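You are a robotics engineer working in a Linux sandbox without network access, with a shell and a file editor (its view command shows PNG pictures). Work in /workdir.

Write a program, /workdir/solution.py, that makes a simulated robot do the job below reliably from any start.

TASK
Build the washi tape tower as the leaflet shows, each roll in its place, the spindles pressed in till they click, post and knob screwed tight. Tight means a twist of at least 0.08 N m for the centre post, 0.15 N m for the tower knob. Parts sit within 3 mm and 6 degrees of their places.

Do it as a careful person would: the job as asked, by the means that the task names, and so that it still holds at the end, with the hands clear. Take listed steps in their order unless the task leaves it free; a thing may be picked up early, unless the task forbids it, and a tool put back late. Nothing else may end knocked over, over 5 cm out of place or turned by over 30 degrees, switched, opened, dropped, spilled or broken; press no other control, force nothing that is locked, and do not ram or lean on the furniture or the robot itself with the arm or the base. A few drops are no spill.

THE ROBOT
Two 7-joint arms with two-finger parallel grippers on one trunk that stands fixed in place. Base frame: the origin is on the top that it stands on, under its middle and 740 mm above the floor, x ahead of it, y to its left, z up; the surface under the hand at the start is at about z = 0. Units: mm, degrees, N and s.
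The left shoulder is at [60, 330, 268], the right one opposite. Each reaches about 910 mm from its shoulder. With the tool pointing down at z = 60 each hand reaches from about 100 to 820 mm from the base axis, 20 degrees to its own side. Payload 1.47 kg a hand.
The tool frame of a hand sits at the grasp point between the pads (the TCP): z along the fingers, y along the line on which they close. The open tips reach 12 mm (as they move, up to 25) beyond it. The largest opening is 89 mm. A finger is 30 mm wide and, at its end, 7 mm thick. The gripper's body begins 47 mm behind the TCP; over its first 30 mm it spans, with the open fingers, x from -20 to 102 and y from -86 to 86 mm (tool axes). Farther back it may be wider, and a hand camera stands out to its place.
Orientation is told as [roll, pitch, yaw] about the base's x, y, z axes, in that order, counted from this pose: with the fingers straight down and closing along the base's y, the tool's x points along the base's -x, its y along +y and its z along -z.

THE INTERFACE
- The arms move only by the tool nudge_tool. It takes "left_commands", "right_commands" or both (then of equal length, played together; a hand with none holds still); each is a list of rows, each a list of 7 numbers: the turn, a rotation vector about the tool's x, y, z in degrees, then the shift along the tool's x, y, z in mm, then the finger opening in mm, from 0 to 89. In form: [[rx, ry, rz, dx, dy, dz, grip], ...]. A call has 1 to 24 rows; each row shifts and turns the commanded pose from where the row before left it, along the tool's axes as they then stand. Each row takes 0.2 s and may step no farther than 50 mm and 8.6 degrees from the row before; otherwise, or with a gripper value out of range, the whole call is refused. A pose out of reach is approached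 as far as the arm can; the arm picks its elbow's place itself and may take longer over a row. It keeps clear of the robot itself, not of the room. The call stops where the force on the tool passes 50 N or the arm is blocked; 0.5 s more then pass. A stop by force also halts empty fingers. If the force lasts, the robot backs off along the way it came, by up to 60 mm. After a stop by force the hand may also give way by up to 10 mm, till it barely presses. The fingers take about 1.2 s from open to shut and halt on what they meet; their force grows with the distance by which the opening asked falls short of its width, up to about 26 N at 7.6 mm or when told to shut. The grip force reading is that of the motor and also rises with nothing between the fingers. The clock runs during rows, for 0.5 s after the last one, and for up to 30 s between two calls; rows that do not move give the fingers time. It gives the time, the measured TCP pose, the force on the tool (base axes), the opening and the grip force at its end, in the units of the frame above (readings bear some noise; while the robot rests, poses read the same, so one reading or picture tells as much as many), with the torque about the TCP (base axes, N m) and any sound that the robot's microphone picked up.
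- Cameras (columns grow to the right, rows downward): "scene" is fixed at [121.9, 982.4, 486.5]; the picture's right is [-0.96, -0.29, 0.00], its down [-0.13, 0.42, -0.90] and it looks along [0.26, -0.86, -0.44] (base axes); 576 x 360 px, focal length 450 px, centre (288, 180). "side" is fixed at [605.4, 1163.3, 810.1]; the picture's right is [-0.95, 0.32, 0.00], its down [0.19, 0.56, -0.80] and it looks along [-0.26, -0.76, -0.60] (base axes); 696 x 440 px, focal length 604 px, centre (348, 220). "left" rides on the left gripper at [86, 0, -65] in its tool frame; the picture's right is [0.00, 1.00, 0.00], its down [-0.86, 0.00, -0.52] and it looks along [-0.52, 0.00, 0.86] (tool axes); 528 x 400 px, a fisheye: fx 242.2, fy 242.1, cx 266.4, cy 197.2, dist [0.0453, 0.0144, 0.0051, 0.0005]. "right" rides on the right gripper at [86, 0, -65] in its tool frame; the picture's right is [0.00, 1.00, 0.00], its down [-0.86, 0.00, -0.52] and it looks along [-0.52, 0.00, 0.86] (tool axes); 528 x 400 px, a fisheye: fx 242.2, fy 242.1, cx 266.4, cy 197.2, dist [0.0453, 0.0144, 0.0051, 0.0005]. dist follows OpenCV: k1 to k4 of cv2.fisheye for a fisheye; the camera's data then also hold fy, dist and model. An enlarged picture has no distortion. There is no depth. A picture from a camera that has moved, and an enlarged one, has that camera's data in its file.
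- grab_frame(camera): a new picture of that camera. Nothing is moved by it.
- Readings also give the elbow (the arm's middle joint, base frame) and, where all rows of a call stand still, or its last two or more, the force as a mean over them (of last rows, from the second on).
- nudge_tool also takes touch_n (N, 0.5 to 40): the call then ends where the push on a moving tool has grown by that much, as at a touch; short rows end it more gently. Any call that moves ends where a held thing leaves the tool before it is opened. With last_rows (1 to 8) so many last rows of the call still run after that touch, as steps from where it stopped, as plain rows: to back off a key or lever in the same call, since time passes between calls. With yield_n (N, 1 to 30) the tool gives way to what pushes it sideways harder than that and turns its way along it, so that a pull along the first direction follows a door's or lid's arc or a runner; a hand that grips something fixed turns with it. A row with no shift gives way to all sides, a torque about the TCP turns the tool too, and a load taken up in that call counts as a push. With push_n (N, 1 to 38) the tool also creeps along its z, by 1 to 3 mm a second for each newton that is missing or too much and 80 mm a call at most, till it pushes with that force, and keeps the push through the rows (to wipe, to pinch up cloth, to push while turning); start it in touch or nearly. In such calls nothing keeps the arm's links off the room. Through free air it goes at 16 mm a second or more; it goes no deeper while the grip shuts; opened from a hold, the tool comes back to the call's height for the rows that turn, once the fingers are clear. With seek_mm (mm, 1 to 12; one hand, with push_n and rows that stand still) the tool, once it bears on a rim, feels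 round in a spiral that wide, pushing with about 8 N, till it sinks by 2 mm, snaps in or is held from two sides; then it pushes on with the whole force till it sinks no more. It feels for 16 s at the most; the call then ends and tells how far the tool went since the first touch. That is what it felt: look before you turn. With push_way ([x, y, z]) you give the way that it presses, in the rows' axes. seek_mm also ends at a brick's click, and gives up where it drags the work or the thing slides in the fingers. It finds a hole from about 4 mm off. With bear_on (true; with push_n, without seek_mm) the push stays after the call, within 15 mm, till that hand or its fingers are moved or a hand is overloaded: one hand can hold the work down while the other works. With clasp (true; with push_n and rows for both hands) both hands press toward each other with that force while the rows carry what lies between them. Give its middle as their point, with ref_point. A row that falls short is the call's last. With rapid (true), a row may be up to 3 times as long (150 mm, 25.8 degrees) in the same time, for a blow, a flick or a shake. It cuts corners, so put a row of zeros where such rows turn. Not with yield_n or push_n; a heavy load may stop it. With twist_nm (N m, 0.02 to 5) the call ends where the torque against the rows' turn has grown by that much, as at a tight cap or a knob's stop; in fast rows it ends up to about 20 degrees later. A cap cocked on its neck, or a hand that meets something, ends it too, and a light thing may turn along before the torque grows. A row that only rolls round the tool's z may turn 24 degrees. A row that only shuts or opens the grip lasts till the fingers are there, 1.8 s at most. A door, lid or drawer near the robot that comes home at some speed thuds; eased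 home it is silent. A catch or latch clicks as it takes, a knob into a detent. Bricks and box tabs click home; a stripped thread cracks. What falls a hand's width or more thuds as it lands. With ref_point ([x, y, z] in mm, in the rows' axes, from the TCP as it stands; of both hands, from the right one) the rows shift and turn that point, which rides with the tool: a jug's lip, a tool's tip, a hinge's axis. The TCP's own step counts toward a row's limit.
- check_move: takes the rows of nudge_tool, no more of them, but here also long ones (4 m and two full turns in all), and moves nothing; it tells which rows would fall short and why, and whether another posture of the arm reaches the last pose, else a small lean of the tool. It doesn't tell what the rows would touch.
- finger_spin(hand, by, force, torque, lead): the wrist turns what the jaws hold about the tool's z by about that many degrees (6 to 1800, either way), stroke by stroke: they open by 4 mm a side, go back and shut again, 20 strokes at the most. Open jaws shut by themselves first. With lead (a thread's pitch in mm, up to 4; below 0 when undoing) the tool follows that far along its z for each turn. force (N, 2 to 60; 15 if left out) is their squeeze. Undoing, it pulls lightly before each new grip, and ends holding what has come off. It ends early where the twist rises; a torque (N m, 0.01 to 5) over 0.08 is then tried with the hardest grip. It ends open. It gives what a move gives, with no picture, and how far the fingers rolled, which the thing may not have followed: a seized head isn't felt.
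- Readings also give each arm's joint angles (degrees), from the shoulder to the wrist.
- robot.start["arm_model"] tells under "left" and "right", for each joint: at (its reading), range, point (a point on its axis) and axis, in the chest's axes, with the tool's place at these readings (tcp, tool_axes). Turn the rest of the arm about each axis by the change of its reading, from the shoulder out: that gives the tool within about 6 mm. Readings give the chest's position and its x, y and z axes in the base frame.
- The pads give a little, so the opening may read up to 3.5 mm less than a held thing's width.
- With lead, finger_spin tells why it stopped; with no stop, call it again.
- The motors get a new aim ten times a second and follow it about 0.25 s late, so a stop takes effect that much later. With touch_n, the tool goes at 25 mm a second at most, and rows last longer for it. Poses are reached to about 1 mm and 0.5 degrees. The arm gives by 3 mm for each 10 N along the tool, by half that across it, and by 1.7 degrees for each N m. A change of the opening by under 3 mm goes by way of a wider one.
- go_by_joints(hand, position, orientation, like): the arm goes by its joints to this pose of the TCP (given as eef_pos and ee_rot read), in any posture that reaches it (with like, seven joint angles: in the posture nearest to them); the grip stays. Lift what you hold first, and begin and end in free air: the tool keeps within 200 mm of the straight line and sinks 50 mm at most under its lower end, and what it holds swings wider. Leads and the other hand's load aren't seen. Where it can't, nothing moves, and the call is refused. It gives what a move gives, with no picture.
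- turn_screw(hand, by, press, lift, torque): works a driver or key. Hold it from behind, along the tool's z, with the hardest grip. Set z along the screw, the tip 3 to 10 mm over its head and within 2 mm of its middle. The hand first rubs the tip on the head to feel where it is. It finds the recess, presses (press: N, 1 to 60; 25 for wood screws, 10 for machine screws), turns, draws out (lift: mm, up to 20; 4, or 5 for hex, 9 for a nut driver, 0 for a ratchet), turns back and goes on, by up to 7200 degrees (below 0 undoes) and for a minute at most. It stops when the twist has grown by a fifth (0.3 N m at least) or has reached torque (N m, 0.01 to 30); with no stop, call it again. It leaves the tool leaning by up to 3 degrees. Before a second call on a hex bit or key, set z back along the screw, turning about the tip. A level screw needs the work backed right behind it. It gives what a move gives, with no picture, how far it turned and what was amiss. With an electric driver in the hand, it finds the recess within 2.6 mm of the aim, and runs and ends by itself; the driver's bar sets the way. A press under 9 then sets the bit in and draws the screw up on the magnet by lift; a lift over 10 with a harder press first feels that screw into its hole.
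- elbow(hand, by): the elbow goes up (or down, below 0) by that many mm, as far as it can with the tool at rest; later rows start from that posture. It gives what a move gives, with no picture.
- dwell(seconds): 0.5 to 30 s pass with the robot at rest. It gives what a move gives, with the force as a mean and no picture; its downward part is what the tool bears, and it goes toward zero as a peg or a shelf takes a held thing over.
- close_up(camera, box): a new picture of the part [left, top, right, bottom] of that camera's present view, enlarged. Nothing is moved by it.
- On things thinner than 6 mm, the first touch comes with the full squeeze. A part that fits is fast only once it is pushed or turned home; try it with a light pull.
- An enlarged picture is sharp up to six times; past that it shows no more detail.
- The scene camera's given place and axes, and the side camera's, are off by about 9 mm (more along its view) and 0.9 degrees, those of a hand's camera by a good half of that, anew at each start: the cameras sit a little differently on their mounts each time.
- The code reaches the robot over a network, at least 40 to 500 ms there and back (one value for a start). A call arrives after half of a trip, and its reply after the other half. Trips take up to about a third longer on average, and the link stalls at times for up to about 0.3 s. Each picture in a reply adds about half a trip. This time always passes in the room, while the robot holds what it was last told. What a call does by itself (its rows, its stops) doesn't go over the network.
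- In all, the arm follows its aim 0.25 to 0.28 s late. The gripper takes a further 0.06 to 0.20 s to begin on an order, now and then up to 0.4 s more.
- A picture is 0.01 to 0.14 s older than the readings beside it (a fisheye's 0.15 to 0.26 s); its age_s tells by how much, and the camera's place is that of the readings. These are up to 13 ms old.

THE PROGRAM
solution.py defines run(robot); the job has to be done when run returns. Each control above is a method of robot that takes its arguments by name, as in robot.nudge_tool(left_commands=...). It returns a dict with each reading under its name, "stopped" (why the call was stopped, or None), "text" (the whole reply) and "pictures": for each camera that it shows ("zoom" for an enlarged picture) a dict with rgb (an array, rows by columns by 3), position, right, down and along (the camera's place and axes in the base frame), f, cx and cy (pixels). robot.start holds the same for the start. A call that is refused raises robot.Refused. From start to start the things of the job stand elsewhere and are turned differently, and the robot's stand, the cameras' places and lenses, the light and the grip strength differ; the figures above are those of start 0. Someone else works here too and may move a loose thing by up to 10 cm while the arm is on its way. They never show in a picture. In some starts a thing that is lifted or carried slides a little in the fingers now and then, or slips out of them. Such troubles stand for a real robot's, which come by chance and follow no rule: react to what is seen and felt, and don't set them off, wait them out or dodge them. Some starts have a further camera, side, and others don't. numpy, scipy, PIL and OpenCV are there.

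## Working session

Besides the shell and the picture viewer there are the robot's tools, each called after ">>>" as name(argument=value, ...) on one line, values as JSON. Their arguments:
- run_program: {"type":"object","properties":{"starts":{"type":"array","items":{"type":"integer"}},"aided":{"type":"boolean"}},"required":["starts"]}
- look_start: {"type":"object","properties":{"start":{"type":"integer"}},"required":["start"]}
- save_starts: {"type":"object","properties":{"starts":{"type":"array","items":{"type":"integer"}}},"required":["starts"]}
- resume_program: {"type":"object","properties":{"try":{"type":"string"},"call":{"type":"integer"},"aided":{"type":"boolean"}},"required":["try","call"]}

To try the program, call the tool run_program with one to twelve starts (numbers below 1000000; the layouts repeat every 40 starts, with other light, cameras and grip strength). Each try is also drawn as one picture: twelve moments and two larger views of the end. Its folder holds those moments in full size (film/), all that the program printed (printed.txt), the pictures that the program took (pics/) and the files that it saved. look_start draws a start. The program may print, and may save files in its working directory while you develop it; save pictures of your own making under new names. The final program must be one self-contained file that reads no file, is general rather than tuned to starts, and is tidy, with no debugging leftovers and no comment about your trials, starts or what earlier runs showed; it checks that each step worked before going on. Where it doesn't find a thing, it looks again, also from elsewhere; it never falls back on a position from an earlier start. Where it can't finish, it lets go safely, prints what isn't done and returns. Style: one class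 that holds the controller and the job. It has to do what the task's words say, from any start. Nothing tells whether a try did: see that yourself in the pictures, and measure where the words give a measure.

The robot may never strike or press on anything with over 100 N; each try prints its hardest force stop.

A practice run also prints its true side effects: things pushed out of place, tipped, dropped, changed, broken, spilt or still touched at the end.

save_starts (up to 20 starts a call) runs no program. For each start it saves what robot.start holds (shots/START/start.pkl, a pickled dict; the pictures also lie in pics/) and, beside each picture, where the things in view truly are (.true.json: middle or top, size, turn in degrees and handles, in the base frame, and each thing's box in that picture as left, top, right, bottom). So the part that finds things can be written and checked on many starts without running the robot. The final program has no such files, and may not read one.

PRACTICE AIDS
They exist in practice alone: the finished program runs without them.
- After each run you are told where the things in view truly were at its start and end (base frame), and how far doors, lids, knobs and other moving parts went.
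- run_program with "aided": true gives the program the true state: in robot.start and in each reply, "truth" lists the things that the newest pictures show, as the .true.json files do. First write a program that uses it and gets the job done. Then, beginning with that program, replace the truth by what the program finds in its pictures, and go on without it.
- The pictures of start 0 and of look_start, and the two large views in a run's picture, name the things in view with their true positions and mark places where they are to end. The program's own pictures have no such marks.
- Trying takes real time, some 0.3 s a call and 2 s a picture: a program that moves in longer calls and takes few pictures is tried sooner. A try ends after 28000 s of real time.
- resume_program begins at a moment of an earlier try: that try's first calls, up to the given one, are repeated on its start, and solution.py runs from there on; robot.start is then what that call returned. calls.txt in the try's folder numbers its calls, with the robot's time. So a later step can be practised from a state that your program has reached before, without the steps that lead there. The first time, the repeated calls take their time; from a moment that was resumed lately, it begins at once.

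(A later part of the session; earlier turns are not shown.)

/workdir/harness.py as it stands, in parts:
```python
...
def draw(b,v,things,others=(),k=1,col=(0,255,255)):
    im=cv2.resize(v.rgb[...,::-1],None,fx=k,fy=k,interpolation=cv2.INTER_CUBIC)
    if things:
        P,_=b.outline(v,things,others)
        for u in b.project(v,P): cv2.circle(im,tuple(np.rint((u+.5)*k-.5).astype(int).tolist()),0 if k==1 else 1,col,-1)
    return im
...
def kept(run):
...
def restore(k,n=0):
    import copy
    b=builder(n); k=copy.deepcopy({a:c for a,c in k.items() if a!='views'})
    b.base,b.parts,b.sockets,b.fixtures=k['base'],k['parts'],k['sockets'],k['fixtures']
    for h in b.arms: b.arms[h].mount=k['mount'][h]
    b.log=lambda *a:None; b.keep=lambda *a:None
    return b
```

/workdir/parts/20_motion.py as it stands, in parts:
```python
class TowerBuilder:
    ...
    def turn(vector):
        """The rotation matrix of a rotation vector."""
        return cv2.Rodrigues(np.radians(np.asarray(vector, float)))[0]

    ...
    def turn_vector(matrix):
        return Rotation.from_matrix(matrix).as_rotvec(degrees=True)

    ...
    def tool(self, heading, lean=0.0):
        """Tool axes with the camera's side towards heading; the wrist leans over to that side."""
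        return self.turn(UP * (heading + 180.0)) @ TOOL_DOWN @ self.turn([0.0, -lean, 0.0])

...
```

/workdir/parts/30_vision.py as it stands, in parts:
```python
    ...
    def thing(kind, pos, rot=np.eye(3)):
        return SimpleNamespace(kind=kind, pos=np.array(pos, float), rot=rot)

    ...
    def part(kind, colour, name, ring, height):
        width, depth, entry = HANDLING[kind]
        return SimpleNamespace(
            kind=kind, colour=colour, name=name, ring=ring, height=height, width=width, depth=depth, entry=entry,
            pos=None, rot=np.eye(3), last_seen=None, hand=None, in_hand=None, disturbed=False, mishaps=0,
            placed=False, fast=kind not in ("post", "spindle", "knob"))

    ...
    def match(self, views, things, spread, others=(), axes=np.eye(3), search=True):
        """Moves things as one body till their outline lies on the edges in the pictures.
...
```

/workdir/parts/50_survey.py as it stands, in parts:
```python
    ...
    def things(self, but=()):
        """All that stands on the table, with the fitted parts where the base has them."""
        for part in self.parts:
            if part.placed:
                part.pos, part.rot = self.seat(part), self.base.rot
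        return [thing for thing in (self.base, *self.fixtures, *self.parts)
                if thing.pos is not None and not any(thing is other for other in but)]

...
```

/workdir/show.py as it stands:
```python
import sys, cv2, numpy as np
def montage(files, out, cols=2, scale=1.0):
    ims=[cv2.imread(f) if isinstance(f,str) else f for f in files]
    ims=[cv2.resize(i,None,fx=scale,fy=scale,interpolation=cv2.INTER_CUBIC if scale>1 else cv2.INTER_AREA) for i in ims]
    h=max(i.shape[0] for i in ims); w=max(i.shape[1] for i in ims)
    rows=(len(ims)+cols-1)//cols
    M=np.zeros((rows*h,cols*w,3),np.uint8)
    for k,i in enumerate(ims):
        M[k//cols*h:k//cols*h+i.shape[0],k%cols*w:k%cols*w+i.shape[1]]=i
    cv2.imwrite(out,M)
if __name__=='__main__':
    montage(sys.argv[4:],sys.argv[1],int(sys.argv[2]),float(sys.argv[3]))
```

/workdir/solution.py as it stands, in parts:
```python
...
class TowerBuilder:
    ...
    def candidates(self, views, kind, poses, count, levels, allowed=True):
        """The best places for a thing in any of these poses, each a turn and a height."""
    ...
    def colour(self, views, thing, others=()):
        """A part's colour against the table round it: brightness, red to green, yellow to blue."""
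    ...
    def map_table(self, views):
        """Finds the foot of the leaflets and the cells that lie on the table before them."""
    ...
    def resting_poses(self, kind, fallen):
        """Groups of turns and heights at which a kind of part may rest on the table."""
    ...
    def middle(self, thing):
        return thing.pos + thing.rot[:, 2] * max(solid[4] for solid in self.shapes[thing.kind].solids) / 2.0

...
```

```bash
cd /workdir; grep -vE "     try|     press|found|check " runs/020_start3/log.txt | awk '$1>150' | grep -vE "^[0-9]+       \[" | cut -c1-170 | head -150
```

```text
164 pick centre post [469.45 -118.91 4.01] [-0.74 1.19 0.01] q 0.658
173 gripped 15.800 28.100 [-0.02 -0.00 59.00]
179   tower [385.71 14.19 0.25] [-0.04 0.33 0.25] 0 0.059 q 0.727
205 seated [-0.48 -0.03 3.95] False False
218   tower [385.83 13.08 0.09] [0.13 -1.12 -0.16] 0 -0.190 q 0.690
218 inspect centre post [0.03 -0.34 4.02] q 0.642
226 gripped 16.100 28.300 [0.97 -0.00 62.11]
243 stroke 0 280.133 False aim 0.000 [386.00 12.40 76.30] 77.200 [0.57 -2.45 2.35] 0.000 False False
272 stroke 1 280.001 False aim 0.000 [385.80 13.40 75.60] 76.422 [0.42 0.90 3.79] 0.040 False False
301 stroke 2 280.009 False aim 0.000 [384.00 14.00 74.60] 75.644 [-1.69 0.71 5.10] 0.030 False False
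328 stroke 3 279.979 False aim 0.000 [383.60 14.20 74.20] 74.866 [0.48 -0.66 4.13] 0.040 False False
356 stroke 4 279.972 False aim 0.000 [383.70 15.00 73.60] 74.089 [-0.68 2.05 4.40] 0.000 False False
373 stroke 5 30.033 True aim 0.140 [382.80 15.70 73.10] 73.311 [0.04 -0.24 1.63] -0.070 False False
385 stroke 6 21.233 True aim 0.140 [382.00 14.90 73.20] 73.227 [-0.86 -0.04 0.23] -0.020 False False
390 stroke 7 1.586 True aim 0.140 [381.80 14.80 73.10] 73.168 [-1.26 0.26 0.43] -0.040 False False
394   tower [382.67 15.30 0.17] [0.87 0.50 0.17] 0 -5.017 q 0.715
394 inspect centre post [-0.19 -0.15 0.15] q 0.678
400   tower [382.99 15.41 0.19] [0.32 0.11 0.02] 0 -4.997 q 0.707
400 inspect centre post [-0.13 0.27 0.19] q 0.687
408 gripped 15.400 27.900 [-0.52 -0.00 58.11]
414 UNDO post 0.060 0.451 True 0.010
418 UNDO post 0.080 0.309 True 0.040
423 UNDO post 0.100 0.294 True 0.030
430 UNDO post 0.120 0.368 True -0.010
439 UNDO post 0.140 9.989 False -0.070
453   tower [382.22 14.93 0.41] [-1.28 -0.87 0.41] 0 -5.277 q 0.710
453 inspect centre post [-0.06 -0.43 -0.19] q 0.633
460 gripped 15.800 27.700 [-0.63 0.00 57.29]
465 stroke 0 1.879 True aim 0.140 [382.40 15.40 72.70] 72.700 [-0.83 0.31 0.07] -0.030 False False
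473 stroke 1 8.447 True aim 0.140 [382.40 15.40 72.70] 72.695 [-0.33 -0.39 1.17] -0.020 False False
478 stroke 2 0.746 True aim 0.140 [382.40 15.20 72.60] 72.671 [-0.63 -0.29 -0.53] -0.050 False False
484   tower [381.90 14.88 0.19] [-0.50 -0.32 0.19] 0 -4.073 q 0.718
484 inspect centre post [-0.12 -0.38 -0.14] q 0.670
484 plan spindle in the brown ring left lean 0.000 heading -60.000 21.882
494 pick spindle in the brown ring [401.69 -181.04 -0.03] [-0.49 0.96 -0.03] q 0.569
503 gripped 25.400 28.000 [0.16 -0.00 70.20]
511   tower [381.76 15.33 0.19] [-0.13 0.45 -0.00] 0 -4.123 q 0.687
538 HEARD nudge_tool snap
558 seated [-5.57 1.59 -15.59] True False
565   tower [377.10 16.32 0.23] [-4.66 0.99 0.04] 0 -3.576 q 0.673
565 inspect spindle in the brown ring [-0.30 0.06 -0.25] q 0.529
565 plan spindle in the green ring left lean 0.000 heading -45.000 21.796
570 pick spindle in the green ring [299.73 140.00 -0.02] [-0.10 0.81 -0.02] q 0.597
580 gripped 25.500 27.700 [-0.52 0.00 70.00]
586   tower [377.81 16.43 -0.04] [0.70 0.11 -0.27] 0 -3.523 q 0.672
608 HEARD nudge_tool snap
610 seated [0.02 0.15 0.04] True False
614   tower [376.82 15.84 0.13] [-0.99 -0.59 0.16] 0 -3.617 q 0.655
614 inspect spindle in the green ring [0.06 0.02 0.35] q 0.468
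621 plan spindle in the red ring right lean 0.000 heading -0.000 21.865
654 calibrated right 0.745 [376.49 16.79 0.00] [2.61 -4.69 3.42 -0.09 0.16 0.06]
664 pick spindle in the red ring [391.06 -352.94 -0.06] [-0.30 1.97 -0.06] q 0.514
673 gripped 25.600 27.600 [0.02 -0.00 69.00]
682   tower [376.53 16.77 0.11] [0.04 -0.02 0.11] 0 -3.637 q 0.727
703 HEARD nudge_tool snap
705 seated [-0.24 -0.20 -0.51] True False
710   tower [375.93 17.29 0.13] [-0.59 0.52 0.03] 0 -3.538 q 0.669
710 inspect spindle in the red ring [0.01 -0.05 -0.06] q 0.471
717 plan plate left lean 15.000 heading 82.934 17.064
732 pick plate [168.24 -186.18 0.23] [-0.51 -0.43 0.23] q 0.739
743 gripped 30.100 28.100 [-21.06 -0.00 36.39]
754   tower [376.03 16.52 0.21] [0.10 -0.77 0.08] 0 -3.546 q 0.628
776 HEARD nudge_tool pop, pop
786 HEARD nudge_tool snap
791 seated [-0.09 0.74 -0.38] True True
798   tower [376.10 16.18 0.23] [0.07 -0.34 0.02] 0 -3.602 q 0.641
804 HEARD nudge_tool snap
805 touch [417.80 11.80 114.40] [-0.08 0.12 0.32]
808 touch [417.90 11.70 114.40] [-0.08 -0.05 0.40]
811 touch [417.90 11.60 114.40] [0.13 0.11 0.56]
814 touch [418.00 11.50 114.40] [0.06 0.02 0.08]
824   tower [376.66 16.26 -0.03] [0.56 0.08 -0.26] 0 -3.553 q 0.631
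830 touch [354.40 -18.00 114.40] [-0.25 0.25 0.71]
832 touch [354.50 -18.10 114.40] [-0.10 0.10 0.52]
835 touch [354.50 -18.20 114.40] [-0.29 0.02 0.25]
838 touch [354.50 -18.30 114.40] [-0.09 -0.02 0.45]
851   tower [376.79 16.18 0.21] [0.13 -0.08 0.24] 0 -3.471 q 0.648
857 touch [358.90 53.10 114.40] [0.02 0.61 0.50]
860 touch [358.80 53.10 114.50] [-0.23 0.25 0.14]
862 touch [358.90 52.90 114.40] [-0.04 0.42 0.25]
865 touch [359.00 52.80 114.40] [0.18 0.35 0.16]
874   tower [376.99 16.05 0.21] [0.20 -0.13 0.00] 0 -3.534 q 0.663
874 inspect plate [0.32 0.85 0.32] q 0.752
882 plan knob right lean 0.000 heading 15.000 21.827
888 pick knob [498.83 -255.20 0.00] [-1.45 1.28 0.00] q 0.557
897 gripped 27.500 28.300 [0.59 -0.00 35.10]
904   tower [376.38 17.00 0.11] [-0.60 0.95 -0.11] 0 -3.560 q 0.674
907 TRIAL 0 [0.00 0.00 0.00] tool x 41.500 in hand [0.16 -0.44 35.09]
922 RESULT 0 [-1.01 -0.15 6.20] tool frame [-0.83 -0.57 -6.21] [-1.15 -0.05 0.23]
929   tower [372.86 17.05 0.11] [-3.52 0.05 0.00] 0 -3.450 q 0.687
932 TRIAL 1 [1.20 0.00 0.00] tool x 41.300 in hand [0.40 -1.04 35.09]
942      round [0.18 0.43 0.00] [1.69 0.75 9.00] [-1.33 -1.41 6.00]
945      round [-0.52 0.21 0.00] [1.63 0.87 9.01] [1.07 0.38 4.06]
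947      round [-0.25 -0.60 0.00] [1.48 0.73 9.01] [0.73 -0.18 4.53]
949      round [0.68 -0.28 0.00] [1.44 0.48 9.11] [-0.20 0.34 4.44]
951      round [0.32 0.76 0.00] [1.69 0.65 9.00] [-0.89 -1.39 5.12]
953      round [-0.85 0.35 0.00] [1.63 0.89 9.01] [0.47 -1.21 4.91]
955      round [-0.39 -0.93 0.00] [1.24 0.78 8.91] [-0.10 0.47 4.24]
957      round [1.01 -0.42 0.00] [1.80 0.74 9.01] [-2.31 0.17 5.28]
959      round [0.45 1.10 0.00] [2.19 0.95 9.00] [-0.95 -1.23 5.38]
962      round [-1.18 0.49 0.00] [1.53 1.07 9.11] [1.85 -0.22 3.84]
964      round [-0.52 -1.26 0.00] [0.84 0.16 8.91] [0.31 1.60 3.30]
966      round [1.35 -0.56 0.00] [1.20 0.15 8.81] [-1.88 -1.20 5.77]
968      round [0.59 1.43 0.00] [1.84 1.21 9.10] [-1.02 -2.00 5.42]
970      round [-1.51 0.63 0.00] [1.53 1.07 9.01] [1.49 0.62 3.74]
972      round [-0.66 -1.60 0.00] [1.50 0.12 9.11] [-0.51 2.07 4.47]
974      round [1.68 -0.70 0.00] [2.51 -0.16 9.31] [-2.17 -0.26 4.85]
976      round [0.73 1.76 0.00] [3.43 1.30 8.90] [-0.46 -2.51 5.57]
978      round [-1.85 0.76 0.00] [1.43 1.47 9.01] [1.48 0.31 3.77]
980      round [-0.80 -1.93 0.00] [0.90 0.42 9.01] [-0.87 1.46 3.81]
982      round [2.01 -0.83 0.00] [2.50 -0.15 9.21] [-2.52 -0.60 5.81]
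985      round [0.87 2.09 0.00] [3.13 0.70 9.00] [-0.31 -2.91 5.76]
987      round [-2.18 0.90 0.00] [1.03 1.57 9.11] [1.91 -0.07 3.99]
989      round [-0.94 -2.26 0.00] [0.60 -0.48 9.01] [-0.25 1.62 4.19]
991      round [2.34 -0.97 0.00] [3.26 -0.80 9.11] [-2.77 -0.52 5.89]
994 RESULT 1 [3.79 -0.95 9.10] tool frame [2.22 3.23 -9.10] [-0.01 0.00 0.64]
999   tower [373.06 16.83 0.17] [0.20 -0.22 0.07] 0 -3.459 q 0.685
1002 TRIAL 2 [-0.60 1.00 0.00] tool x 41.300 in hand [-0.26 -0.62 35.08]
1013      round [0.18 0.43 0.00] [-0.52 1.87 9.05] [-0.46 -2.61 4.79]
1015      round [-0.52 0.21 0.00] [-0.32 2.16 9.05] [-1.11 -1.80 5.10]
1017      round [-0.25 -0.60 0.00] [-0.27 1.79 9.05] [-0.18 1.07 3.71]
1019      round [0.68 -0.28 0.00] [-0.21 1.65 9.05] [-0.70 -0.15 3.73]
1021      round [0.32 0.76 0.00] [-0.16 1.92 8.95] [-1.88 -2.33 6.91]
1023      round [-0.85 0.35 0.00] [-0.33 1.94 8.95] [0.31 0.09 3.63]
1025      round [-0.39 -0.93 0.00] [-0.41 1.25 8.95] [-0.91 0.93 3.97]
1028      round [1.01 -0.42 0.00] [0.24 1.00 9.05] [-2.28 -0.13 4.72]
1030      round [0.45 1.10 0.00] [0.58 1.87 8.95] [-1.12 -2.55 4.89]
1032      round [-1.18 0.49 0.00] [-0.23 2.24 9.05] [1.11 -0.15 3.24]
1034      round [-0.52 -1.26 0.00] [-0.57 1.59 8.85] [-0.99 0.70 5.30]
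1036      round [1.35 -0.56 0.00] [-0.06 1.30 8.85] [-2.73 -0.56 6.68]
1038      round [0.59 1.43 0.00] [0.52 2.51 8.95] [-0.36 -2.79 4.77]
1040      round [-1.51 0.63 0.00] [-0.99 2.89 8.85] [1.40 -0.64 3.36]
1042      round [-0.66 -1.60 0.00] [-1.31 0.75 8.85] [-1.09 1.59 3.94]
1044      round [1.68 -0.70 0.00] [0.60 0.02 6.25] [-0.75 -0.62 -2.62]
1049 RESULT 2 [0.71 -0.79 5.85] tool frame [0.07 1.06 -5.85] [-0.50 0.03 0.45]
1054   tower [375.06 17.62 0.11] [2.00 0.78 -0.07] 0 -2.953 q 0.645
1058 TRIAL 3 [-0.60 -1.00 0.00] tool x 41.400 in hand [-0.25 -0.65 35.07]
1069 RESULT 3 [-0.80 -1.84 6.12] tool frame [-1.77 0.86 -6.13] [-1.12 0.11 0.19]
1075   tower [375.34 16.26 0.11] [0.28 -1.35 0.01] 0 -2.580 q 0.692
1078 TRIAL 4 [0.00 0.00 0.00] tool x 41.800 in hand [-0.62 -0.53 35.07]
1099 SEEK ['stopped in row 3 (right hand): it sank and bears again, or is held from two sides; the commanded pose is now the measured one']
1106 RESULT 4 [-7.91 -1.08 5.82] tool frame [-6.51 -4.46 -5.95] [-0.13 0.75 -0.54]
1111   tower [376.51 16.23 -0.04] [1.17 -0.03 -0.15] 28 -5.207 q 0.332
1111 TROUBLE knob the base is not where it was seen [375.00 16.00 154.10] 27.100 False False
1125 base [317.83 128.12 0.28] 0.196 0.165 [0.45 0.28 0.34]
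1136 base [327.41 221.07 0.02] 0.253 0.218 [0.47 0.20 -0.25]
1147 base [134.51 93.60 0.10] 0.195 0.229 [0.37 0.19 0.22]
1156 base [325.00 221.57 -0.13] 0.250 0.251 [0.31 0.20 0.20]
1170 base [132.57 98.68 -0.00] 0.232 0.296 [0.36 0.19 0.22]
1181 base [271.95 70.38 0.21] 0.196 0.154 [0.50 0.28 0.33]
```

```bash
cd /workdir; awk '$1>=754 && $1<=806' runs/020_start3/log.txt | cut -c1-150; echo; awk '$1>=511 && $1<=560' runs/020_start3/log.txt | cut -c1-120
```

```text
754      try [0.45 0.56 -0.00] [-0.10 -0.21 -0.04] 0.760
754      try [0.60 0.57 -0.16] [-0.11 -0.16 -0.04] 0.756
754      try [0.59 0.58 -0.14] [-0.12 -0.17 -0.05] 0.758
754   tower [376.03 16.52 0.21] [0.10 -0.77 0.08] 0 -3.546 q 0.628
757       [1.31 0.14 20.04] [0.00 0.00 0.00]
759       [0.01 -0.66 18.94] [-0.09 0.32 0.38]
760       [0.21 0.14 16.14] [-0.12 -0.15 0.33]
762       [0.51 -0.36 15.04] [-0.16 0.03 0.17]
764       [-0.39 0.14 12.64] [0.03 -0.15 0.44]
766       [-0.39 -0.06 11.84] [0.04 -0.09 0.16]
767       [-0.39 0.24 9.54] [-0.07 0.07 0.19]
769       [-0.39 -0.06 8.54] [-0.03 -0.02 0.01]
771       [-0.29 0.14 7.44] [0.11 -0.07 0.17]
772       [0.01 -0.16 4.74] [-1.71 0.45 -0.02]
774       [-0.35 -0.21 3.19] [-1.28 0.51 1.07]
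776 HEARD nudge_tool pop, pop
776       [0.20 -0.37 2.44] [-2.33 -0.03 1.11]
777       [-0.04 0.64 0.29] [-1.80 0.09 0.16]
777      press [405.30 16.00 115.10] [-1.80 0.09 0.16]
779      press [405.30 16.00 115.10] [-1.24 -0.08 0.64]
781      press [405.30 16.00 113.80] [-0.21 0.20 0.46]
783      press [405.30 16.30 112.60] [-0.27 -0.21 0.00]
784      press [405.50 16.10 111.40] [-0.14 0.08 0.05]
786 HEARD nudge_tool snap
786      press [405.20 16.10 110.70] [-0.81 -0.05 1.57]
788      press [405.30 16.10 110.70] [-0.64 -0.38 1.96]
788      press [405.30 16.10 110.70] [-0.64 -0.38 1.96]
789      press [405.20 16.10 110.70] [-0.32 -0.15 1.20]
791      press [405.20 16.10 110.70] [-0.24 -0.07 0.71]
791 seated [-0.09 0.74 -0.38] True True
798   tower [376.10 16.18 0.23] [0.07 -0.34 0.02] 0 -3.602 q 0.641
804 HEARD nudge_tool snap
805 touch [417.80 11.80 114.40] [-0.08 0.12 0.32]

511      try [-0.63 0.19 0.00] [-0.20 -0.19 0.00] 0.313
511      try [1.89 0.25 7.82] [-0.09 7.61 -0.01] 0.377
511      try [3.77 0.21 4.69] [-0.03 10.19 -0.01] 0.334
511   tower [381.76 15.33 0.19] [-0.13 0.45 -0.00] 0 -4.123 q 0.687
519       [0.33 -0.79 9.40] [0.00 0.00 0.00]
521       [-0.68 -1.01 8.40] [0.00 -0.80 -0.04]
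523       [-0.39 -0.93 6.60] [-0.24 -1.26 0.57]
524       [0.09 -0.67 5.51] [-0.55 -1.84 0.48]
526       [0.68 -0.80 4.31] [-0.97 -2.30 0.72]
528       [0.79 -0.63 2.91] [0.07 -2.70 0.36]
529       [0.21 -0.64 0.71] [0.65 -3.24 0.06]
531       [0.21 -0.54 0.71] [0.55 -3.62 0.49]
533       [-0.18 -0.27 0.02] [0.82 -4.35 0.71]
533      press [427.70 13.40 82.20] [0.82 -4.35 0.71]
534      press [428.00 13.20 80.40] [0.26 -4.57 0.64]
536      press [428.50 13.20 78.40] [0.97 -3.28 -0.38]
538 HEARD nudge_tool snap
538      press [423.30 14.60 67.80] [-0.81 -3.42 -9.75]
540      press [423.30 14.50 67.80] [-3.73 -1.08 -7.43]
541      press [423.20 14.50 67.80] [-3.43 -0.31 -4.23]
543      press [423.30 14.40 67.80] [-5.19 1.01 0.24]
545      press [423.30 14.30 66.60] [-3.88 0.60 0.72]
546      press [423.40 14.30 66.10] [-3.76 0.70 0.64]
548      press [423.10 14.10 64.80] [-2.29 0.07 0.77]
550      press [423.00 14.00 63.60] [-1.84 0.13 0.63]
551      press [422.80 14.00 62.00] [-1.86 0.64 0.69]
553      press [422.70 14.00 61.70] [-0.55 -1.49 0.62]
555      press [422.80 14.00 60.80] [-2.09 0.07 0.94]
556      press [422.80 14.10 60.80] [-0.09 -2.15 -0.79]
558      press [422.70 14.00 60.80] [-0.03 -0.61 -0.42]
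558 seated [-5.57 1.59 -15.59] True False
```

```bash
cd /workdir; grep -n "plan knob" -A400 runs/020_start1/log.txt | cut -d- -f2- | grep -vE "     try|found|check |touch|tower" | cut -c1-150 | head -130
```

```text
512:1297 plan knob left lean 0.000 heading 150.000 17.410
1306 pick knob [450.87 367.66 0.01] [1.50 -1.32 0.01] q 0.499
1313 gripped 27.500 24.100 [-0.01 -0.00 35.90]
1323       [-1.08 0.45 10.02] [0.00 0.00 0.00]
1324       [-0.08 0.15 9.12] [-0.12 0.02 0.08]
1326       [0.12 0.05 7.02] [0.22 -0.14 0.04]
1327       [0.02 0.05 4.92] [0.17 -0.18 0.34]
1329       [0.01 -0.69 3.01] [-0.09 0.44 1.34]
1330       [0.02 0.45 2.92] [0.31 -1.34 2.61]
1330      press [304.10 383.20 134.80] [0.31 -1.34 2.61]
1332      round [0.18 0.43 0.00] [0.12 0.55 8.77] [-0.31 -0.63 3.40]
1334      round [-0.52 0.21 0.00] [-0.13 1.22 8.87] [0.32 1.10 2.90]
1335      round [-0.25 -0.60 0.00] [-0.68 0.15 8.47] [-0.04 -0.24 0.22]
1337      round [0.68 -0.28 0.00] [0.72 0.55 8.87] [-0.57 -0.92 2.98]
1339      round [0.32 0.76 0.00] [0.19 1.40 8.77] [0.88 -0.80 2.98]
1341      round [-0.85 0.35 0.00] [-0.03 1.12 8.77] [0.85 0.46 2.85]
1343      round [-0.39 -0.93 0.00] [-0.77 -0.08 7.78] [-0.45 -0.20 1.06]
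1343      press [303.50 382.70 133.80] [-0.45 -0.20 1.06]
1345      press [303.70 382.80 133.80] [-2.30 -1.55 -0.47]
1346      press [303.50 382.10 132.00] [-1.56 0.02 -1.48]
1348      press [303.20 382.50 131.90] [-0.31 -0.15 0.60]
1350      press [303.20 382.50 131.90] [-0.46 -0.72 3.36]
1350      press [303.20 382.50 131.90] [-0.46 -0.72 3.36]
1350      press [303.20 382.50 131.90] [-0.46 -0.72 3.36]
1351      press [303.20 382.50 131.90] [-0.26 -0.32 3.06]
1352      press [303.20 382.50 131.90] [0.14 -0.05 0.81]
1352 seated [-0.88 -0.25 5.87] False False
1361 inspect knob [0.31 0.14 7.17] q 0.553
1367 gripped 27.900 24.000 [-0.24 0.00 43.13]
1369      press [303.90 383.00 133.20] [-0.53 0.05 0.24]
1370      press [304.40 383.30 133.10] [-1.16 -0.16 4.19]
1384 stroke 0 280.066 False aim 0.000 [303.30 381.80 132.30] 133.200 [-1.17 -2.81 1.65] 0.020 False False
1394      press [302.30 381.80 132.40] [0.20 -0.22 0.37]
1395      press [302.40 381.80 132.40] [-1.04 -0.21 2.84]
1396      press [302.50 381.80 132.40] [-2.15 -0.22 5.27]
1410 stroke 1 280.007 False aim 0.000 [302.40 381.80 131.50] 132.422 [-0.33 1.02 2.28] 0.050 False False
1420      press [302.20 381.60 131.20] [0.45 0.03 -0.16]
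1422      press [302.20 381.70 131.10] [0.36 -1.76 3.82]
1435 stroke 2 280.002 False aim 0.000 [301.70 381.50 130.20] 131.644 [0.23 -0.29 3.73] 0.000 False False
1445      press [300.40 381.60 131.50] [-0.48 -0.78 0.37]
1446      press [300.50 381.60 131.50] [-1.57 -0.89 2.94]
1448      press [300.60 381.60 131.50] [-2.92 -1.00 5.32]
1461 stroke 3 280.036 False aim 0.000 [301.00 382.30 130.80] 130.866 [-1.43 1.97 5.25] 0.000 False False
1472      press [299.20 382.50 130.00] [-0.70 -2.13 0.69]
1473      press [299.20 382.30 129.90] [-1.36 -1.87 3.20]
1474      press [299.30 382.30 129.90] [-2.79 -1.48 5.64]
1488 stroke 4 280.105 False aim 0.000 [299.30 382.20 129.10] 130.089 [-0.33 0.37 2.74] -0.010 False False
1498      press [297.60 382.30 129.10] [0.21 0.75 0.19]
1499      press [297.70 382.30 129.10] [-0.57 0.18 2.77]
1500      press [297.80 382.40 129.10] [-1.75 -0.06 5.65]
1513 stroke 5 279.970 False aim 0.000 [299.20 382.60 128.30] 129.311 [3.17 -1.36 2.14] 0.040 False False
1524      press [297.70 382.30 127.60] [-0.43 -0.63 0.49]
1525      press [297.70 382.30 127.60] [-0.32 -0.54 0.56]
1526      press [297.90 382.30 127.60] [-2.41 -0.67 5.17]
1540 stroke 6 280.030 False aim 0.000 [298.10 382.30 126.50] 128.533 [1.88 -0.19 2.37] 0.020 False False
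1550      press [296.90 382.40 128.00] [-0.15 -0.43 0.43]
1552      press [296.90 382.40 128.00] [-1.18 -0.60 2.86]
1553      press [297.00 382.40 128.00] [-2.58 -0.62 5.52]
1564 stroke 7 226.642 True aim 0.210 [297.40 381.80 127.60] 127.755 [-0.79 0.41 1.40] -0.080 False False
1564      press [297.40 381.80 127.60] [-0.79 0.41 1.40]
1565      press [297.50 381.90 127.50] [-2.49 -0.58 5.48]
1567      press [297.60 381.90 127.50] [-4.06 -0.82 7.69]
1576 HEARD nudge_tool pop, pop
1576 stroke 8 20.330 True aim 0.210 [298.10 382.10 127.20] 127.125 [0.21 1.21 0.20] -0.090 False True
1576      press [298.10 382.10 127.20] [0.21 1.21 0.20]
1577      press [298.30 382.20 127.20] [-2.28 -0.50 5.30]
1578      press [298.40 382.20 127.20] [-4.24 -0.92 7.90]
1580 stroke 9 1.343 True aim 0.210 [298.30 382.20 127.20] 127.069 [-0.29 -0.29 0.40] -0.080 False True
1580      press [298.30 382.20 127.20] [-0.29 -0.29 0.40]
1583 TROUBLE knob the base is not where it was seen [299.60 381.30 176.10] 37.700 False True
1589 base [297.60 379.89 0.32] 0.166 0.594 [0.24 0.12]
1599 base [297.67 380.45 0.48] 0.240 0.673 [0.23 -0.25]
1609 base [297.45 380.46 0.30] 0.202 0.583 [0.20 0.29]
1618 base [334.83 -186.83 0.22] 0.143 0.242 [0.00 0.15]
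1633 base [280.29 393.99 0.13] 0.171 0.183 [0.15 0.19]
1645 base [342.48 -60.17 -0.16] 0.128 0.194 [0.18 0.19 0.15]
1658 base [297.67 380.54 0.40] 0.187 0.685 [0.21 0.74 -0.29]
1672 inspect knob [0.06 0.03 1.54] q 0.597
1678 gripped 27.500 23.800 [0.93 -0.00 37.09]
1679      press [298.50 381.20 127.20] [-1.08 0.60 0.44]
1681      press [298.60 381.20 127.20] [-2.91 -0.10 5.52]
1693      press [299.90 382.10 128.10] [3.00 2.96 3.61]
1694      press [300.20 382.40 127.90] [1.81 1.50 3.15]
1696      press [299.80 382.50 128.00] [2.49 1.33 0.00]
1697      press [299.80 382.50 127.90] [2.05 1.11 -0.30]
1698      press [300.10 382.60 127.80] [1.24 0.69 0.36]
1710 HEARD nudge_tool snap
1718      press [309.50 424.80 114.50] [-0.57 0.18 0.23]
1719      press [309.70 424.90 114.50] [-2.07 -0.43 5.30]
1729 HEARD nudge_tool snap
1734 HEARD nudge_tool pop
1736 HEARD nudge_tool snap
1737      press [330.50 354.00 114.20] [-0.37 -0.41 0.80]
1738      press [330.70 354.10 114.20] [-2.72 -0.68 5.05]
1747 HEARD nudge_tool snap
1755      press [261.50 372.50 114.50] [-0.21 0.07 0.24]
1756      press [261.70 372.50 114.40] [-2.89 -0.62 5.33]
1764 inspect knob [0.02 -0.13 2.18] q 0.530
1770 gripped 27.700 23.600 [-0.42 0.00 38.65]
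1771      press [298.70 383.40 128.70] [0.76 1.53 0.48]
1772      press [298.80 383.50 128.70] [-1.52 0.41 5.47]
1782 stroke 0 213.337 True aim 0.210 [299.10 382.60 127.90] 128.700 [0.00 -0.41 0.52] -0.050 True False
1782      press [299.10 382.60 127.90] [0.00 -0.41 0.52]
1784      press [299.20 382.70 127.90] [-2.02 -0.51 5.70]
1785      press [299.30 382.70 127.90] [-3.62 -0.93 8.12]
1792 stroke 1 15.569 True aim 0.210 [299.10 382.80 127.90] 128.107 [-0.30 0.49 0.92] 0.060 True False
1792      press [299.10 382.80 127.90] [-0.30 0.49 0.92]
1794      press [299.20 382.90 127.90] [-2.95 -1.17 5.40]
1795      press [299.30 382.90 127.90] [-4.02 -1.14 8.07]
1796 HEARD nudge_tool pop, pop
1796 stroke 2 1.392 True aim 0.210 [299.20 382.80 127.90] 128.064 [0.40 -1.11 0.42] -0.070 True True
1796      press [299.20 382.80 127.90] [0.40 -1.11 0.42]
1799 inspect knob [0.20 0.16 1.32] q 0.552
1799 TROUBLE knob a spindle is not clicked in [299.60 382.60 178.60] 37.600 True True
1805 inspect knob [0.08 0.07 1.65] q 0.584
1811 gripped 28.200 23.600 [-0.14 0.00 37.14]
1812      press [298.70 383.10 127.30] [-1.04 0.39 0.16]
1814      press [298.80 383.20 127.30] [-1.82 -0.10 2.86]
1815      press [298.80 383.20 127.30] [-2.74 -0.76 5.19]
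1820 HEARD nudge_tool pop
1827      press [299.00 383.50 127.60] [-2.48 3.64 6.82]
1829      press [298.70 383.50 127.60] [1.94 1.79 1.76]
1830      press [298.80 383.60 127.60] [0.39 0.58 0.46]
1849      press [310.90 423.30 114.30] [-0.39 -0.07 0.59]
1850      press [311.00 423.40 114.20] [-0.62 -0.08 2.82]
1852      press [311.50 423.50 114.30] [-1.57 -0.41 5.70]
1852      press [311.50 423.50 114.30] [-1.57 -0.41 5.70]
1853 HEARD nudge_tool snap
1853      press [311.40 423.50 114.30] [-0.82 -0.12 7.15]
1865 HEARD nudge_tool snap
```

```bash
cd /workdir; grep -vE "     press|check " runs/020_start5/log.txt | awk '$1>400' | grep -vE "^[0-9]+       \[" | grep -vE "found (.* roll|plate|knob)" | cut -c1-190 | head -70; python3 - <<'E'
from harness import *
K=kept('020_start3')
ims=[]
for k in K:
    if k['tag']=='present' and 500<k['time']<600:
        b=restore(k); ims.append(cv2.resize(draw(b,k['views'][0],k['things'][:1],k['things'][1:]),(600,600)))
cv2.imwrite('v/a.png',np.hstack(ims))
E
```

```text
409 stroke 0 280.282 False aim 0.000 [385.70 232.40 74.80] 75.400 [0.00 0.11 3.42] 0.030 False False
435 stroke 1 280.029 False aim 0.000 [387.40 233.90 73.20] 74.621 [-1.40 -0.43 3.11] 0.030 False False
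461 stroke 2 280.002 False aim 0.000 [389.60 235.00 72.10] 73.844 [0.07 -0.60 3.06] 0.030 False False
487 stroke 3 280.021 False aim 0.000 [391.20 237.00 71.30] 73.066 [-2.95 0.82 0.48] 0.030 False False
514 stroke 4 280.042 False aim 0.000 [393.80 238.80 70.90] 72.288 [-0.70 3.22 6.12] 0.020 False False
528 stroke 5 27.767 True aim 0.140 [395.80 240.70 71.10] 71.510 [1.01 0.77 -0.11] 0.000 False False
540 stroke 6 21.995 False aim 0.130 [396.70 241.30 70.30] 71.433 [-1.09 0.87 5.99] 0.150 False False
548 stroke 7 22.005 False aim 0.120 [397.60 241.40 69.80] 71.372 [-0.69 0.77 6.29] 0.080 False False
551 stroke 8 10.157 True aim 0.120 [396.60 239.60 69.40] 71.311 [0.81 -0.33 0.59] -0.050 False False
554 stroke 9 0.071 True aim 0.120 [396.60 239.50 69.40] 71.283 [-0.59 -0.93 1.59] -0.030 False False
558   tower [393.24 239.03 -0.30] [-3.36 -0.47 -0.30] -7 -4.562 q 0.732
558 inspect centre post [-0.24 -0.36 -0.41] q 0.645
562   tower [394.14 238.59 0.24] [0.90 -0.44 0.53] 0 -4.575 q 0.740
562 inspect centre post [-0.41 0.11 -0.07] q 0.702
569 gripped 16.100 28.500 [-0.92 0.00 56.96]
572 UNDO post 0.060 0.097 True 0.010
578 UNDO post 0.080 0.195 True 0.010
587 UNDO post 0.100 9.999 False -0.110
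600   tower [392.27 238.22 -0.07] [-2.63 0.22 -0.07] 0 -4.593 q 0.732
600 inspect centre post [0.10 -0.19 0.01] q 0.628
606 gripped 15.800 28.300 [0.57 0.00 57.67]
610 stroke 0 0.076 True aim 0.140 [392.60 237.50 72.60] 72.600 [-0.26 -0.02 1.05] -0.090 False False
616 stroke 1 7.333 True aim 0.140 [392.70 236.70 72.60] 72.600 [-0.06 0.68 0.95] 0.020 False False
624 stroke 2 0.880 True aim 0.140 [392.50 236.60 72.60] 72.579 [-0.46 0.38 0.25] -0.090 False False
628   tower [391.08 238.50 0.10] [-1.42 1.90 0.10] 0 -1.287 q 0.738
628 inspect centre post [0.17 -0.23 -0.15] q 0.653
628 plan spindle in the brown ring left lean 0.000 heading -45.000 21.693
636 pick spindle in the brown ring [492.38 24.15 -0.07] [-0.81 0.25 -0.07] q 0.559
645 gripped 25.900 27.900 [-1.14 0.00 70.29]
649 HEARD nudge_tool thud
649 TROUBLE spindle in the brown ring the left arm was stopped: stopped in row 13 (left hand): the held thing left the tool; the commanded pose is now the measured one [443.50 230.20 190.10]
672   tower [391.24 238.32 -0.06] [0.17 -0.18 -0.16] 0 -1.325 q 0.735
672 inspect spindle in the brown ring [0.11 -0.10 3.14] q 0.165
711   tower [391.35 237.97 0.02] [0.11 -0.35 0.08] 0 -1.321 q 0.738
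711 inspect spindle in the brown ring [-0.00 0.08 1.78] q 0.172
716   tower [391.36 238.46 0.04] [0.01 0.49 0.02] 0 -1.323 q 0.697
716 inspect spindle in the brown ring [-0.08 0.02 2.56] q 0.147
722   tower [391.09 238.30 -0.15] [-0.27 -0.17 -0.19] 0 -1.343 q 0.740
722 inspect spindle in the brown ring [0.13 -0.09 2.26] q 0.176
730 base [391.21 238.23 -0.11] 0.521 0.775 [0.28 0.72 -0.31]
782   found spindle in the brown ring [177.79 327.48 0.00] [0.00 0.00 1.00] 1.020 [-0.41 0.11 0.23] 0.530
782   found spindle in the green ring [280.99 -34.21 0.00] [0.00 0.00 1.00] 0.980 [-0.62 0.14 0.25] 0.984
782 plan spindle in the brown ring left lean 25.000 heading -0.000 5.444
819 pick spindle in the brown ring [178.19 327.63 -0.04] [0.41 0.15 -0.04] q 0.522
826 gripped 26.000 27.500 [25.28 -0.00 68.65]
833      try [-0.03 0.31 -0.01] [-0.25 0.55 0.00] 0.602
833      try [0.31 0.32 -0.05] [-0.21 1.85 -0.00] 0.606
833      try [0.64 0.36 -0.02] [-0.09 3.48 -0.01] 0.564
833   tower [391.14 238.33 -0.04] [-0.06 0.10 -0.04] 0 -1.253 q 0.709
849 HEARD nudge_tool snap
852 seated [-0.37 0.17 0.13] True False
856   tower [391.88 238.62 -0.15] [0.74 0.29 -0.11] 0 -1.248 q 0.686
856 inspect spindle in the brown ring [-0.16 0.06 0.05] q 0.547
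856 plan spindle in the green ring left lean 0.000 heading -60.000 21.961
862 pick spindle in the green ring [280.97 -33.73 -0.08] [-0.02 0.48 -0.08] q 0.563
869 gripped 25.500 28.300 [-0.44 -0.00 70.40]
877      try [-0.04 -0.70 0.02] [-0.28 -0.17 0.00] 0.532
877      try [-0.68 -0.58 1.64] [-0.13 1.05 0.00] 0.566
877      try [-0.63 -0.58 1.72] [-0.14 1.17 0.00] 0.562
877   tower [391.59 238.45 0.01] [-0.29 -0.17 0.16] 0 -1.341 q 0.680
892 HEARD nudge_tool snap
899 seated [0.47 0.02 -0.02] True False
903   tower [391.75 239.38 0.05] [0.16 0.93 0.04] 0 -1.449 q 0.657
903 inspect spindle in the green ring [-0.03 0.01 0.14] q 0.537
903 plan spindle in the red ring left lean 25.000 heading -0.000 17.101
909 pick spindle in the red ring [185.60 322.53 -0.01] [7.66 -4.97 -0.01] q 0.123
909 TROUBLE spindle in the red ring it is not where it was seen [183.10 328.60 128.80] 46.400 True False
963 base [391.94 238.84 -0.03] 0.407 0.751 [0.26 0.69 -0.29]
1170 missing ['spindle in the red ring']
```

View /workdir/v/a.png

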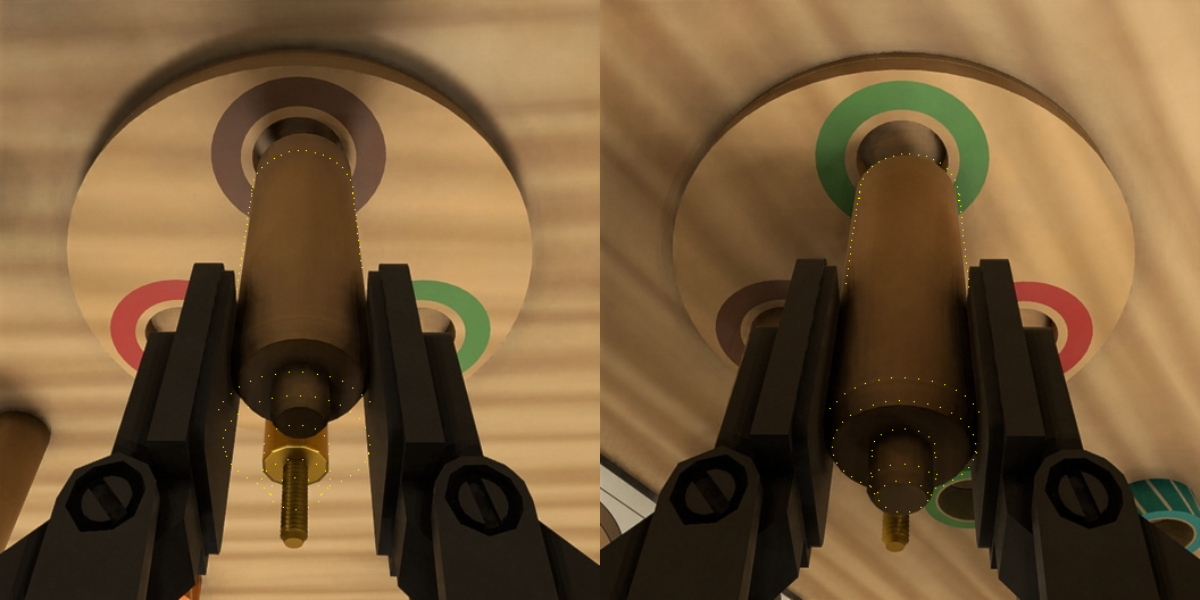

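```bash
cd /workdir; python3 - <<'E'
from harness import *
K=kept('020_start3')
k=[k for k in K if k['tag']=='present' and 500<k['time']<600][0]
b=restore(k); v=k['views'][0]; part=b.parts[1]; R=v.tool[1]
print(v.tool[0], part.pos, v.gap)
res=[]
for dz in (-10,0,8,16,24):
  for tilt in (-16,-8,0,8,16):
    T=b.turn(R[:,1]*tilt); piv=v.tool[0]+R[:,2]*15
    seen=b.thing('spindle',piv+T@(part.pos-piv)+R[:,2]*dz,T@part.rot)
    q=b.match([v],[seen],[3,.4,3,.2,3,0],b.things(but=[part]),R)
    res.append((q,R.T@(seen.pos-part.pos),b.turn_vector(R.T@seen.rot@part.rot.T@R),seen))
res.sort(key=lambda r:-r[0])
for r in res[:6]: print(round(r[0],3),r[1].round(1),r[2].round(1))
a=cv2.resize(draw(b,v,[res[0][3]],k['things'][1:]),(600,600))
K=kept('020_start5')
k=[k for k in K if k['tag']=='seek'][0]
ims=[v.rgb[...,::-1] for v in k['views']]
cv2.imwrite('v/a.png',np.vstack([np.hstack([a,np.zeros((600,528*3-600,3),np.uint8)]),np.hstack(ims)]))
E
sed -n '/^5[0-9][0-9] /p' runs/020_start3/calls.txt | head -0; awk '$2>530 && $2<545' runs/020_start3/calls.txt
```

```text
[428.3  11.  106.4] [428.31214318  10.63062949  36.20224972] 25.4
0.543 [-2.1  0.1 14.5] [ 0.1  0.5 -0. ]
0.542 [-2.1  0.1 14.5] [0.1 0.5 0. ]
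0.541 [-2.1  0.1 14.5] [ 0.1  0.5 -0. ]
0.421 [ 5.9 -0.1 16.9] [ 0.2 11.6  0. ]
0.416 [ 5.7  0.1 17.1] [ 0.1 11.5  0. ]
0.415 [ 2.4 -0.  18.4] [0.2 9.7 0. ]
240 531.0 s nudge_tool
241 532.8 s nudge_tool
242 534.4 s nudge_tool
243 536.1 s nudge_tool
244 537.8 s nudge_tool
245 539.5 s nudge_tool
246 541.2 s nudge_tool
247 543.0 s nudge_tool
248 544.6 s nudge_tool
```

View /workdir/v/a.png

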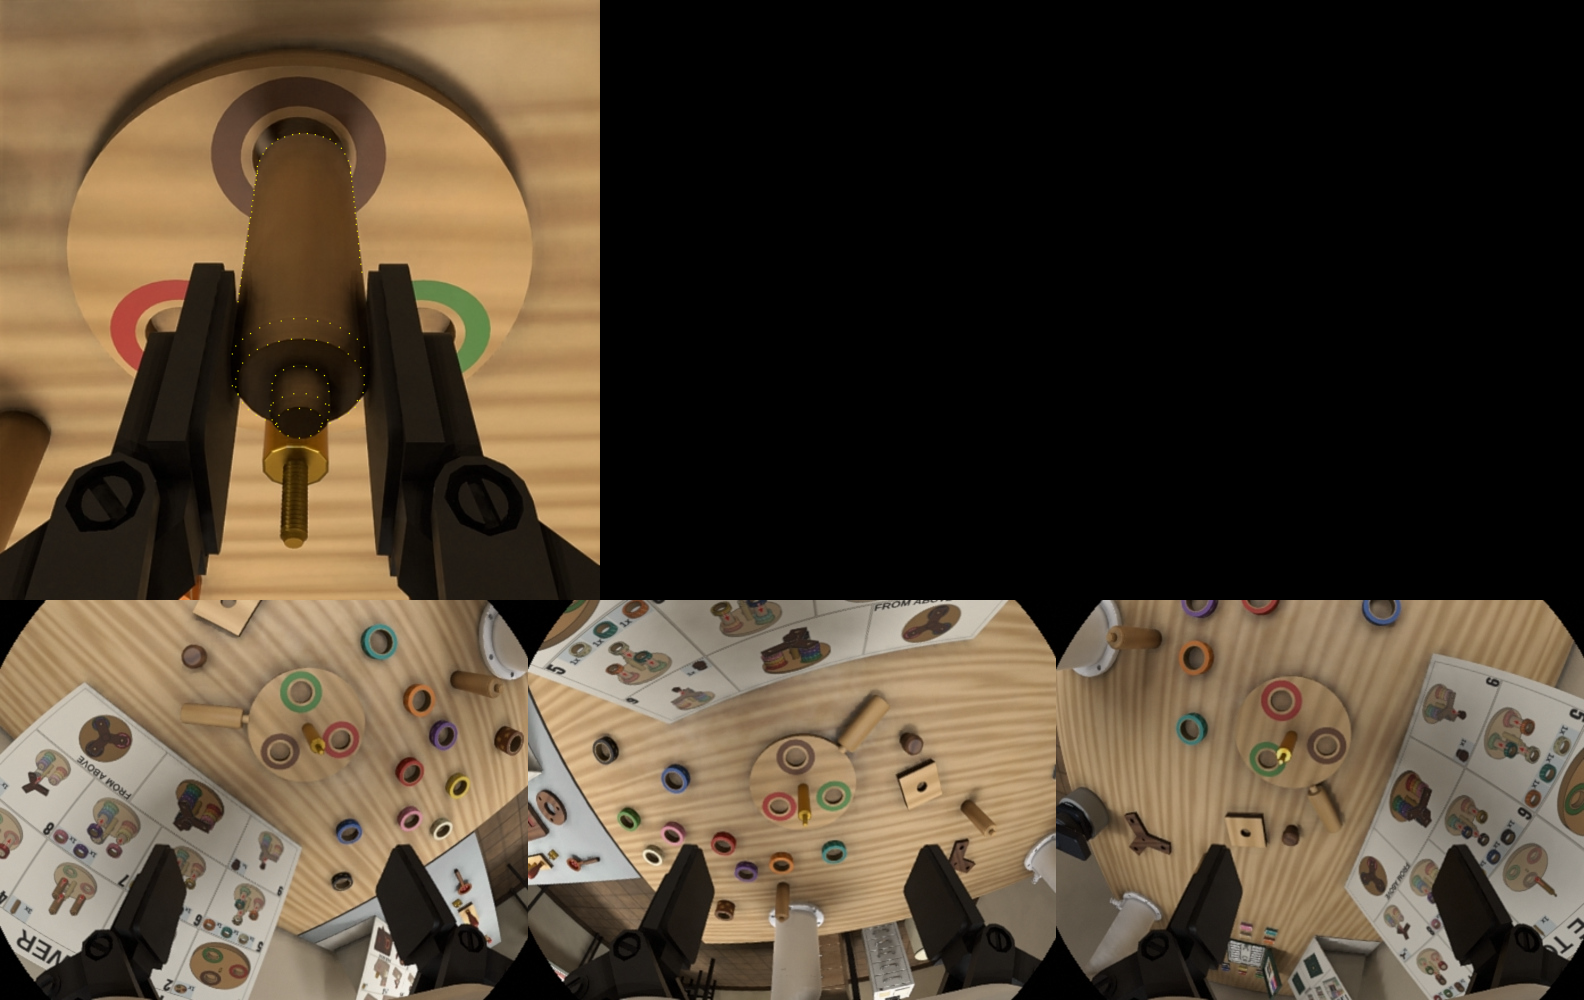

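```bash
cd /workdir; ls -l --time-style=full-iso runs/020_*/log.txt runs/020_*/solution.py runs/017_*/log.txt runs/017_*/solution.py | awk '{print $7,$9}'; for r in runs/020_* runs/017_*; do echo $r $(ls $r/pics | wc -l); done; nproc; uptime; cat > t8.py <<'E'
from harness import *
K=kept('020_start5')
k=[k for k in K if k['tag']=='seek'][0]
b=restore(k); views=k['views']; part=b.parts[1]
b.map_table([kk for kk in K if kk['tag']=='survey'][0]['views'])
others=b.things(but=[part])
poses=b.resting_poses('spindle',True)[1]
t=time.time()
for th in b.candidates(views,'spindle',poses,8,{},True):
    p0=th.pos.copy(); q=b.match(views,[th],[1.5,1.5,0,0,0,3],others)
    q2=b.match(views,[th],[2,2,3,4,4,3],others)
    print(b.middle(th).round(),th.rot[:,2].round(2),round(th.score,2),round(q,2),round(q2,2),b.colour(views,th,others).round(2))
print(time.time()-t)
E
python3 t8.py
```

```text
19:11:11.943615421 runs/017_start0/log.txt
18:32:44.691906624 runs/017_start0/solution.py
19:08:16.163608054 runs/017_start2/log.txt
18:32:45.155974946 runs/017_start2/solution.py
19:08:33.267608771 runs/017_start3/log.txt
18:32:44.133554218 runs/017_start3/solution.py
19:06:22.631603295 runs/017_start4/log.txt
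18:32:43.753353132 runs/017_start4/solution.py
22:26:53.243022390 runs/020_start1/log.txt
21:04:16.493954507 runs/020_start1/solution.py
22:05:07.254950685 runs/020_start3/log.txt
21:04:15.322489681 runs/020_start3/solution.py
21:29:53.949279778 runs/020_start5/log.txt
21:04:15.479453186 runs/020_start5/solution.py
22:04:46.895476170 runs/020_start8/log.txt
21:04:11.996836711 runs/020_start8/solution.py
runs/020_start1 312
runs/020_start3 458
runs/020_start5 188
runs/020_start8 472
runs/017_start0 174
runs/017_start2 166
runs/017_start3 162
runs/017_start4 170
2
 22:45:10 up  6:18,  0 users,  load average: 0.01, 0.03, 0.04
[379. 210.   2.] [-0.89 -0.45 -0.04] 0.3 0.59 0.68 [9. 9. 9.]
[394. 213.  11.] [ 0.9   0.44 -0.01] 0.29 0.57 0.62 [-0.14  0.01  0.1 ]
[426. 236.  11.] [ 1.    0.01 -0.07] 0.29 0.57 0.59 [9. 9. 9.]
[360. 218.   9.] [-0.15 -0.99 -0.05] 0.29 0.56 0.61 [9. 9. 9.]
[421. 241.  12.] [ 0.86 -0.51 -0.03] 0.29 0.58 0.59 [9. 9. 9.]
[409. 283.   9.] [ 0.53 -0.85 -0.09] 0.29 0.47 0.44 [-0.05  0.02  0.06]
[510. 166.   8.] [-0.92 -0.39  0.02] 0.28 0.43 0.44 [0.09 0.02 0.03]
[347. 329.   3.] [ 0.35 -0.94 -0.05] 0.28 0.46 0.38 [-0.1   0.01  0.01]
20.70356273651123
```

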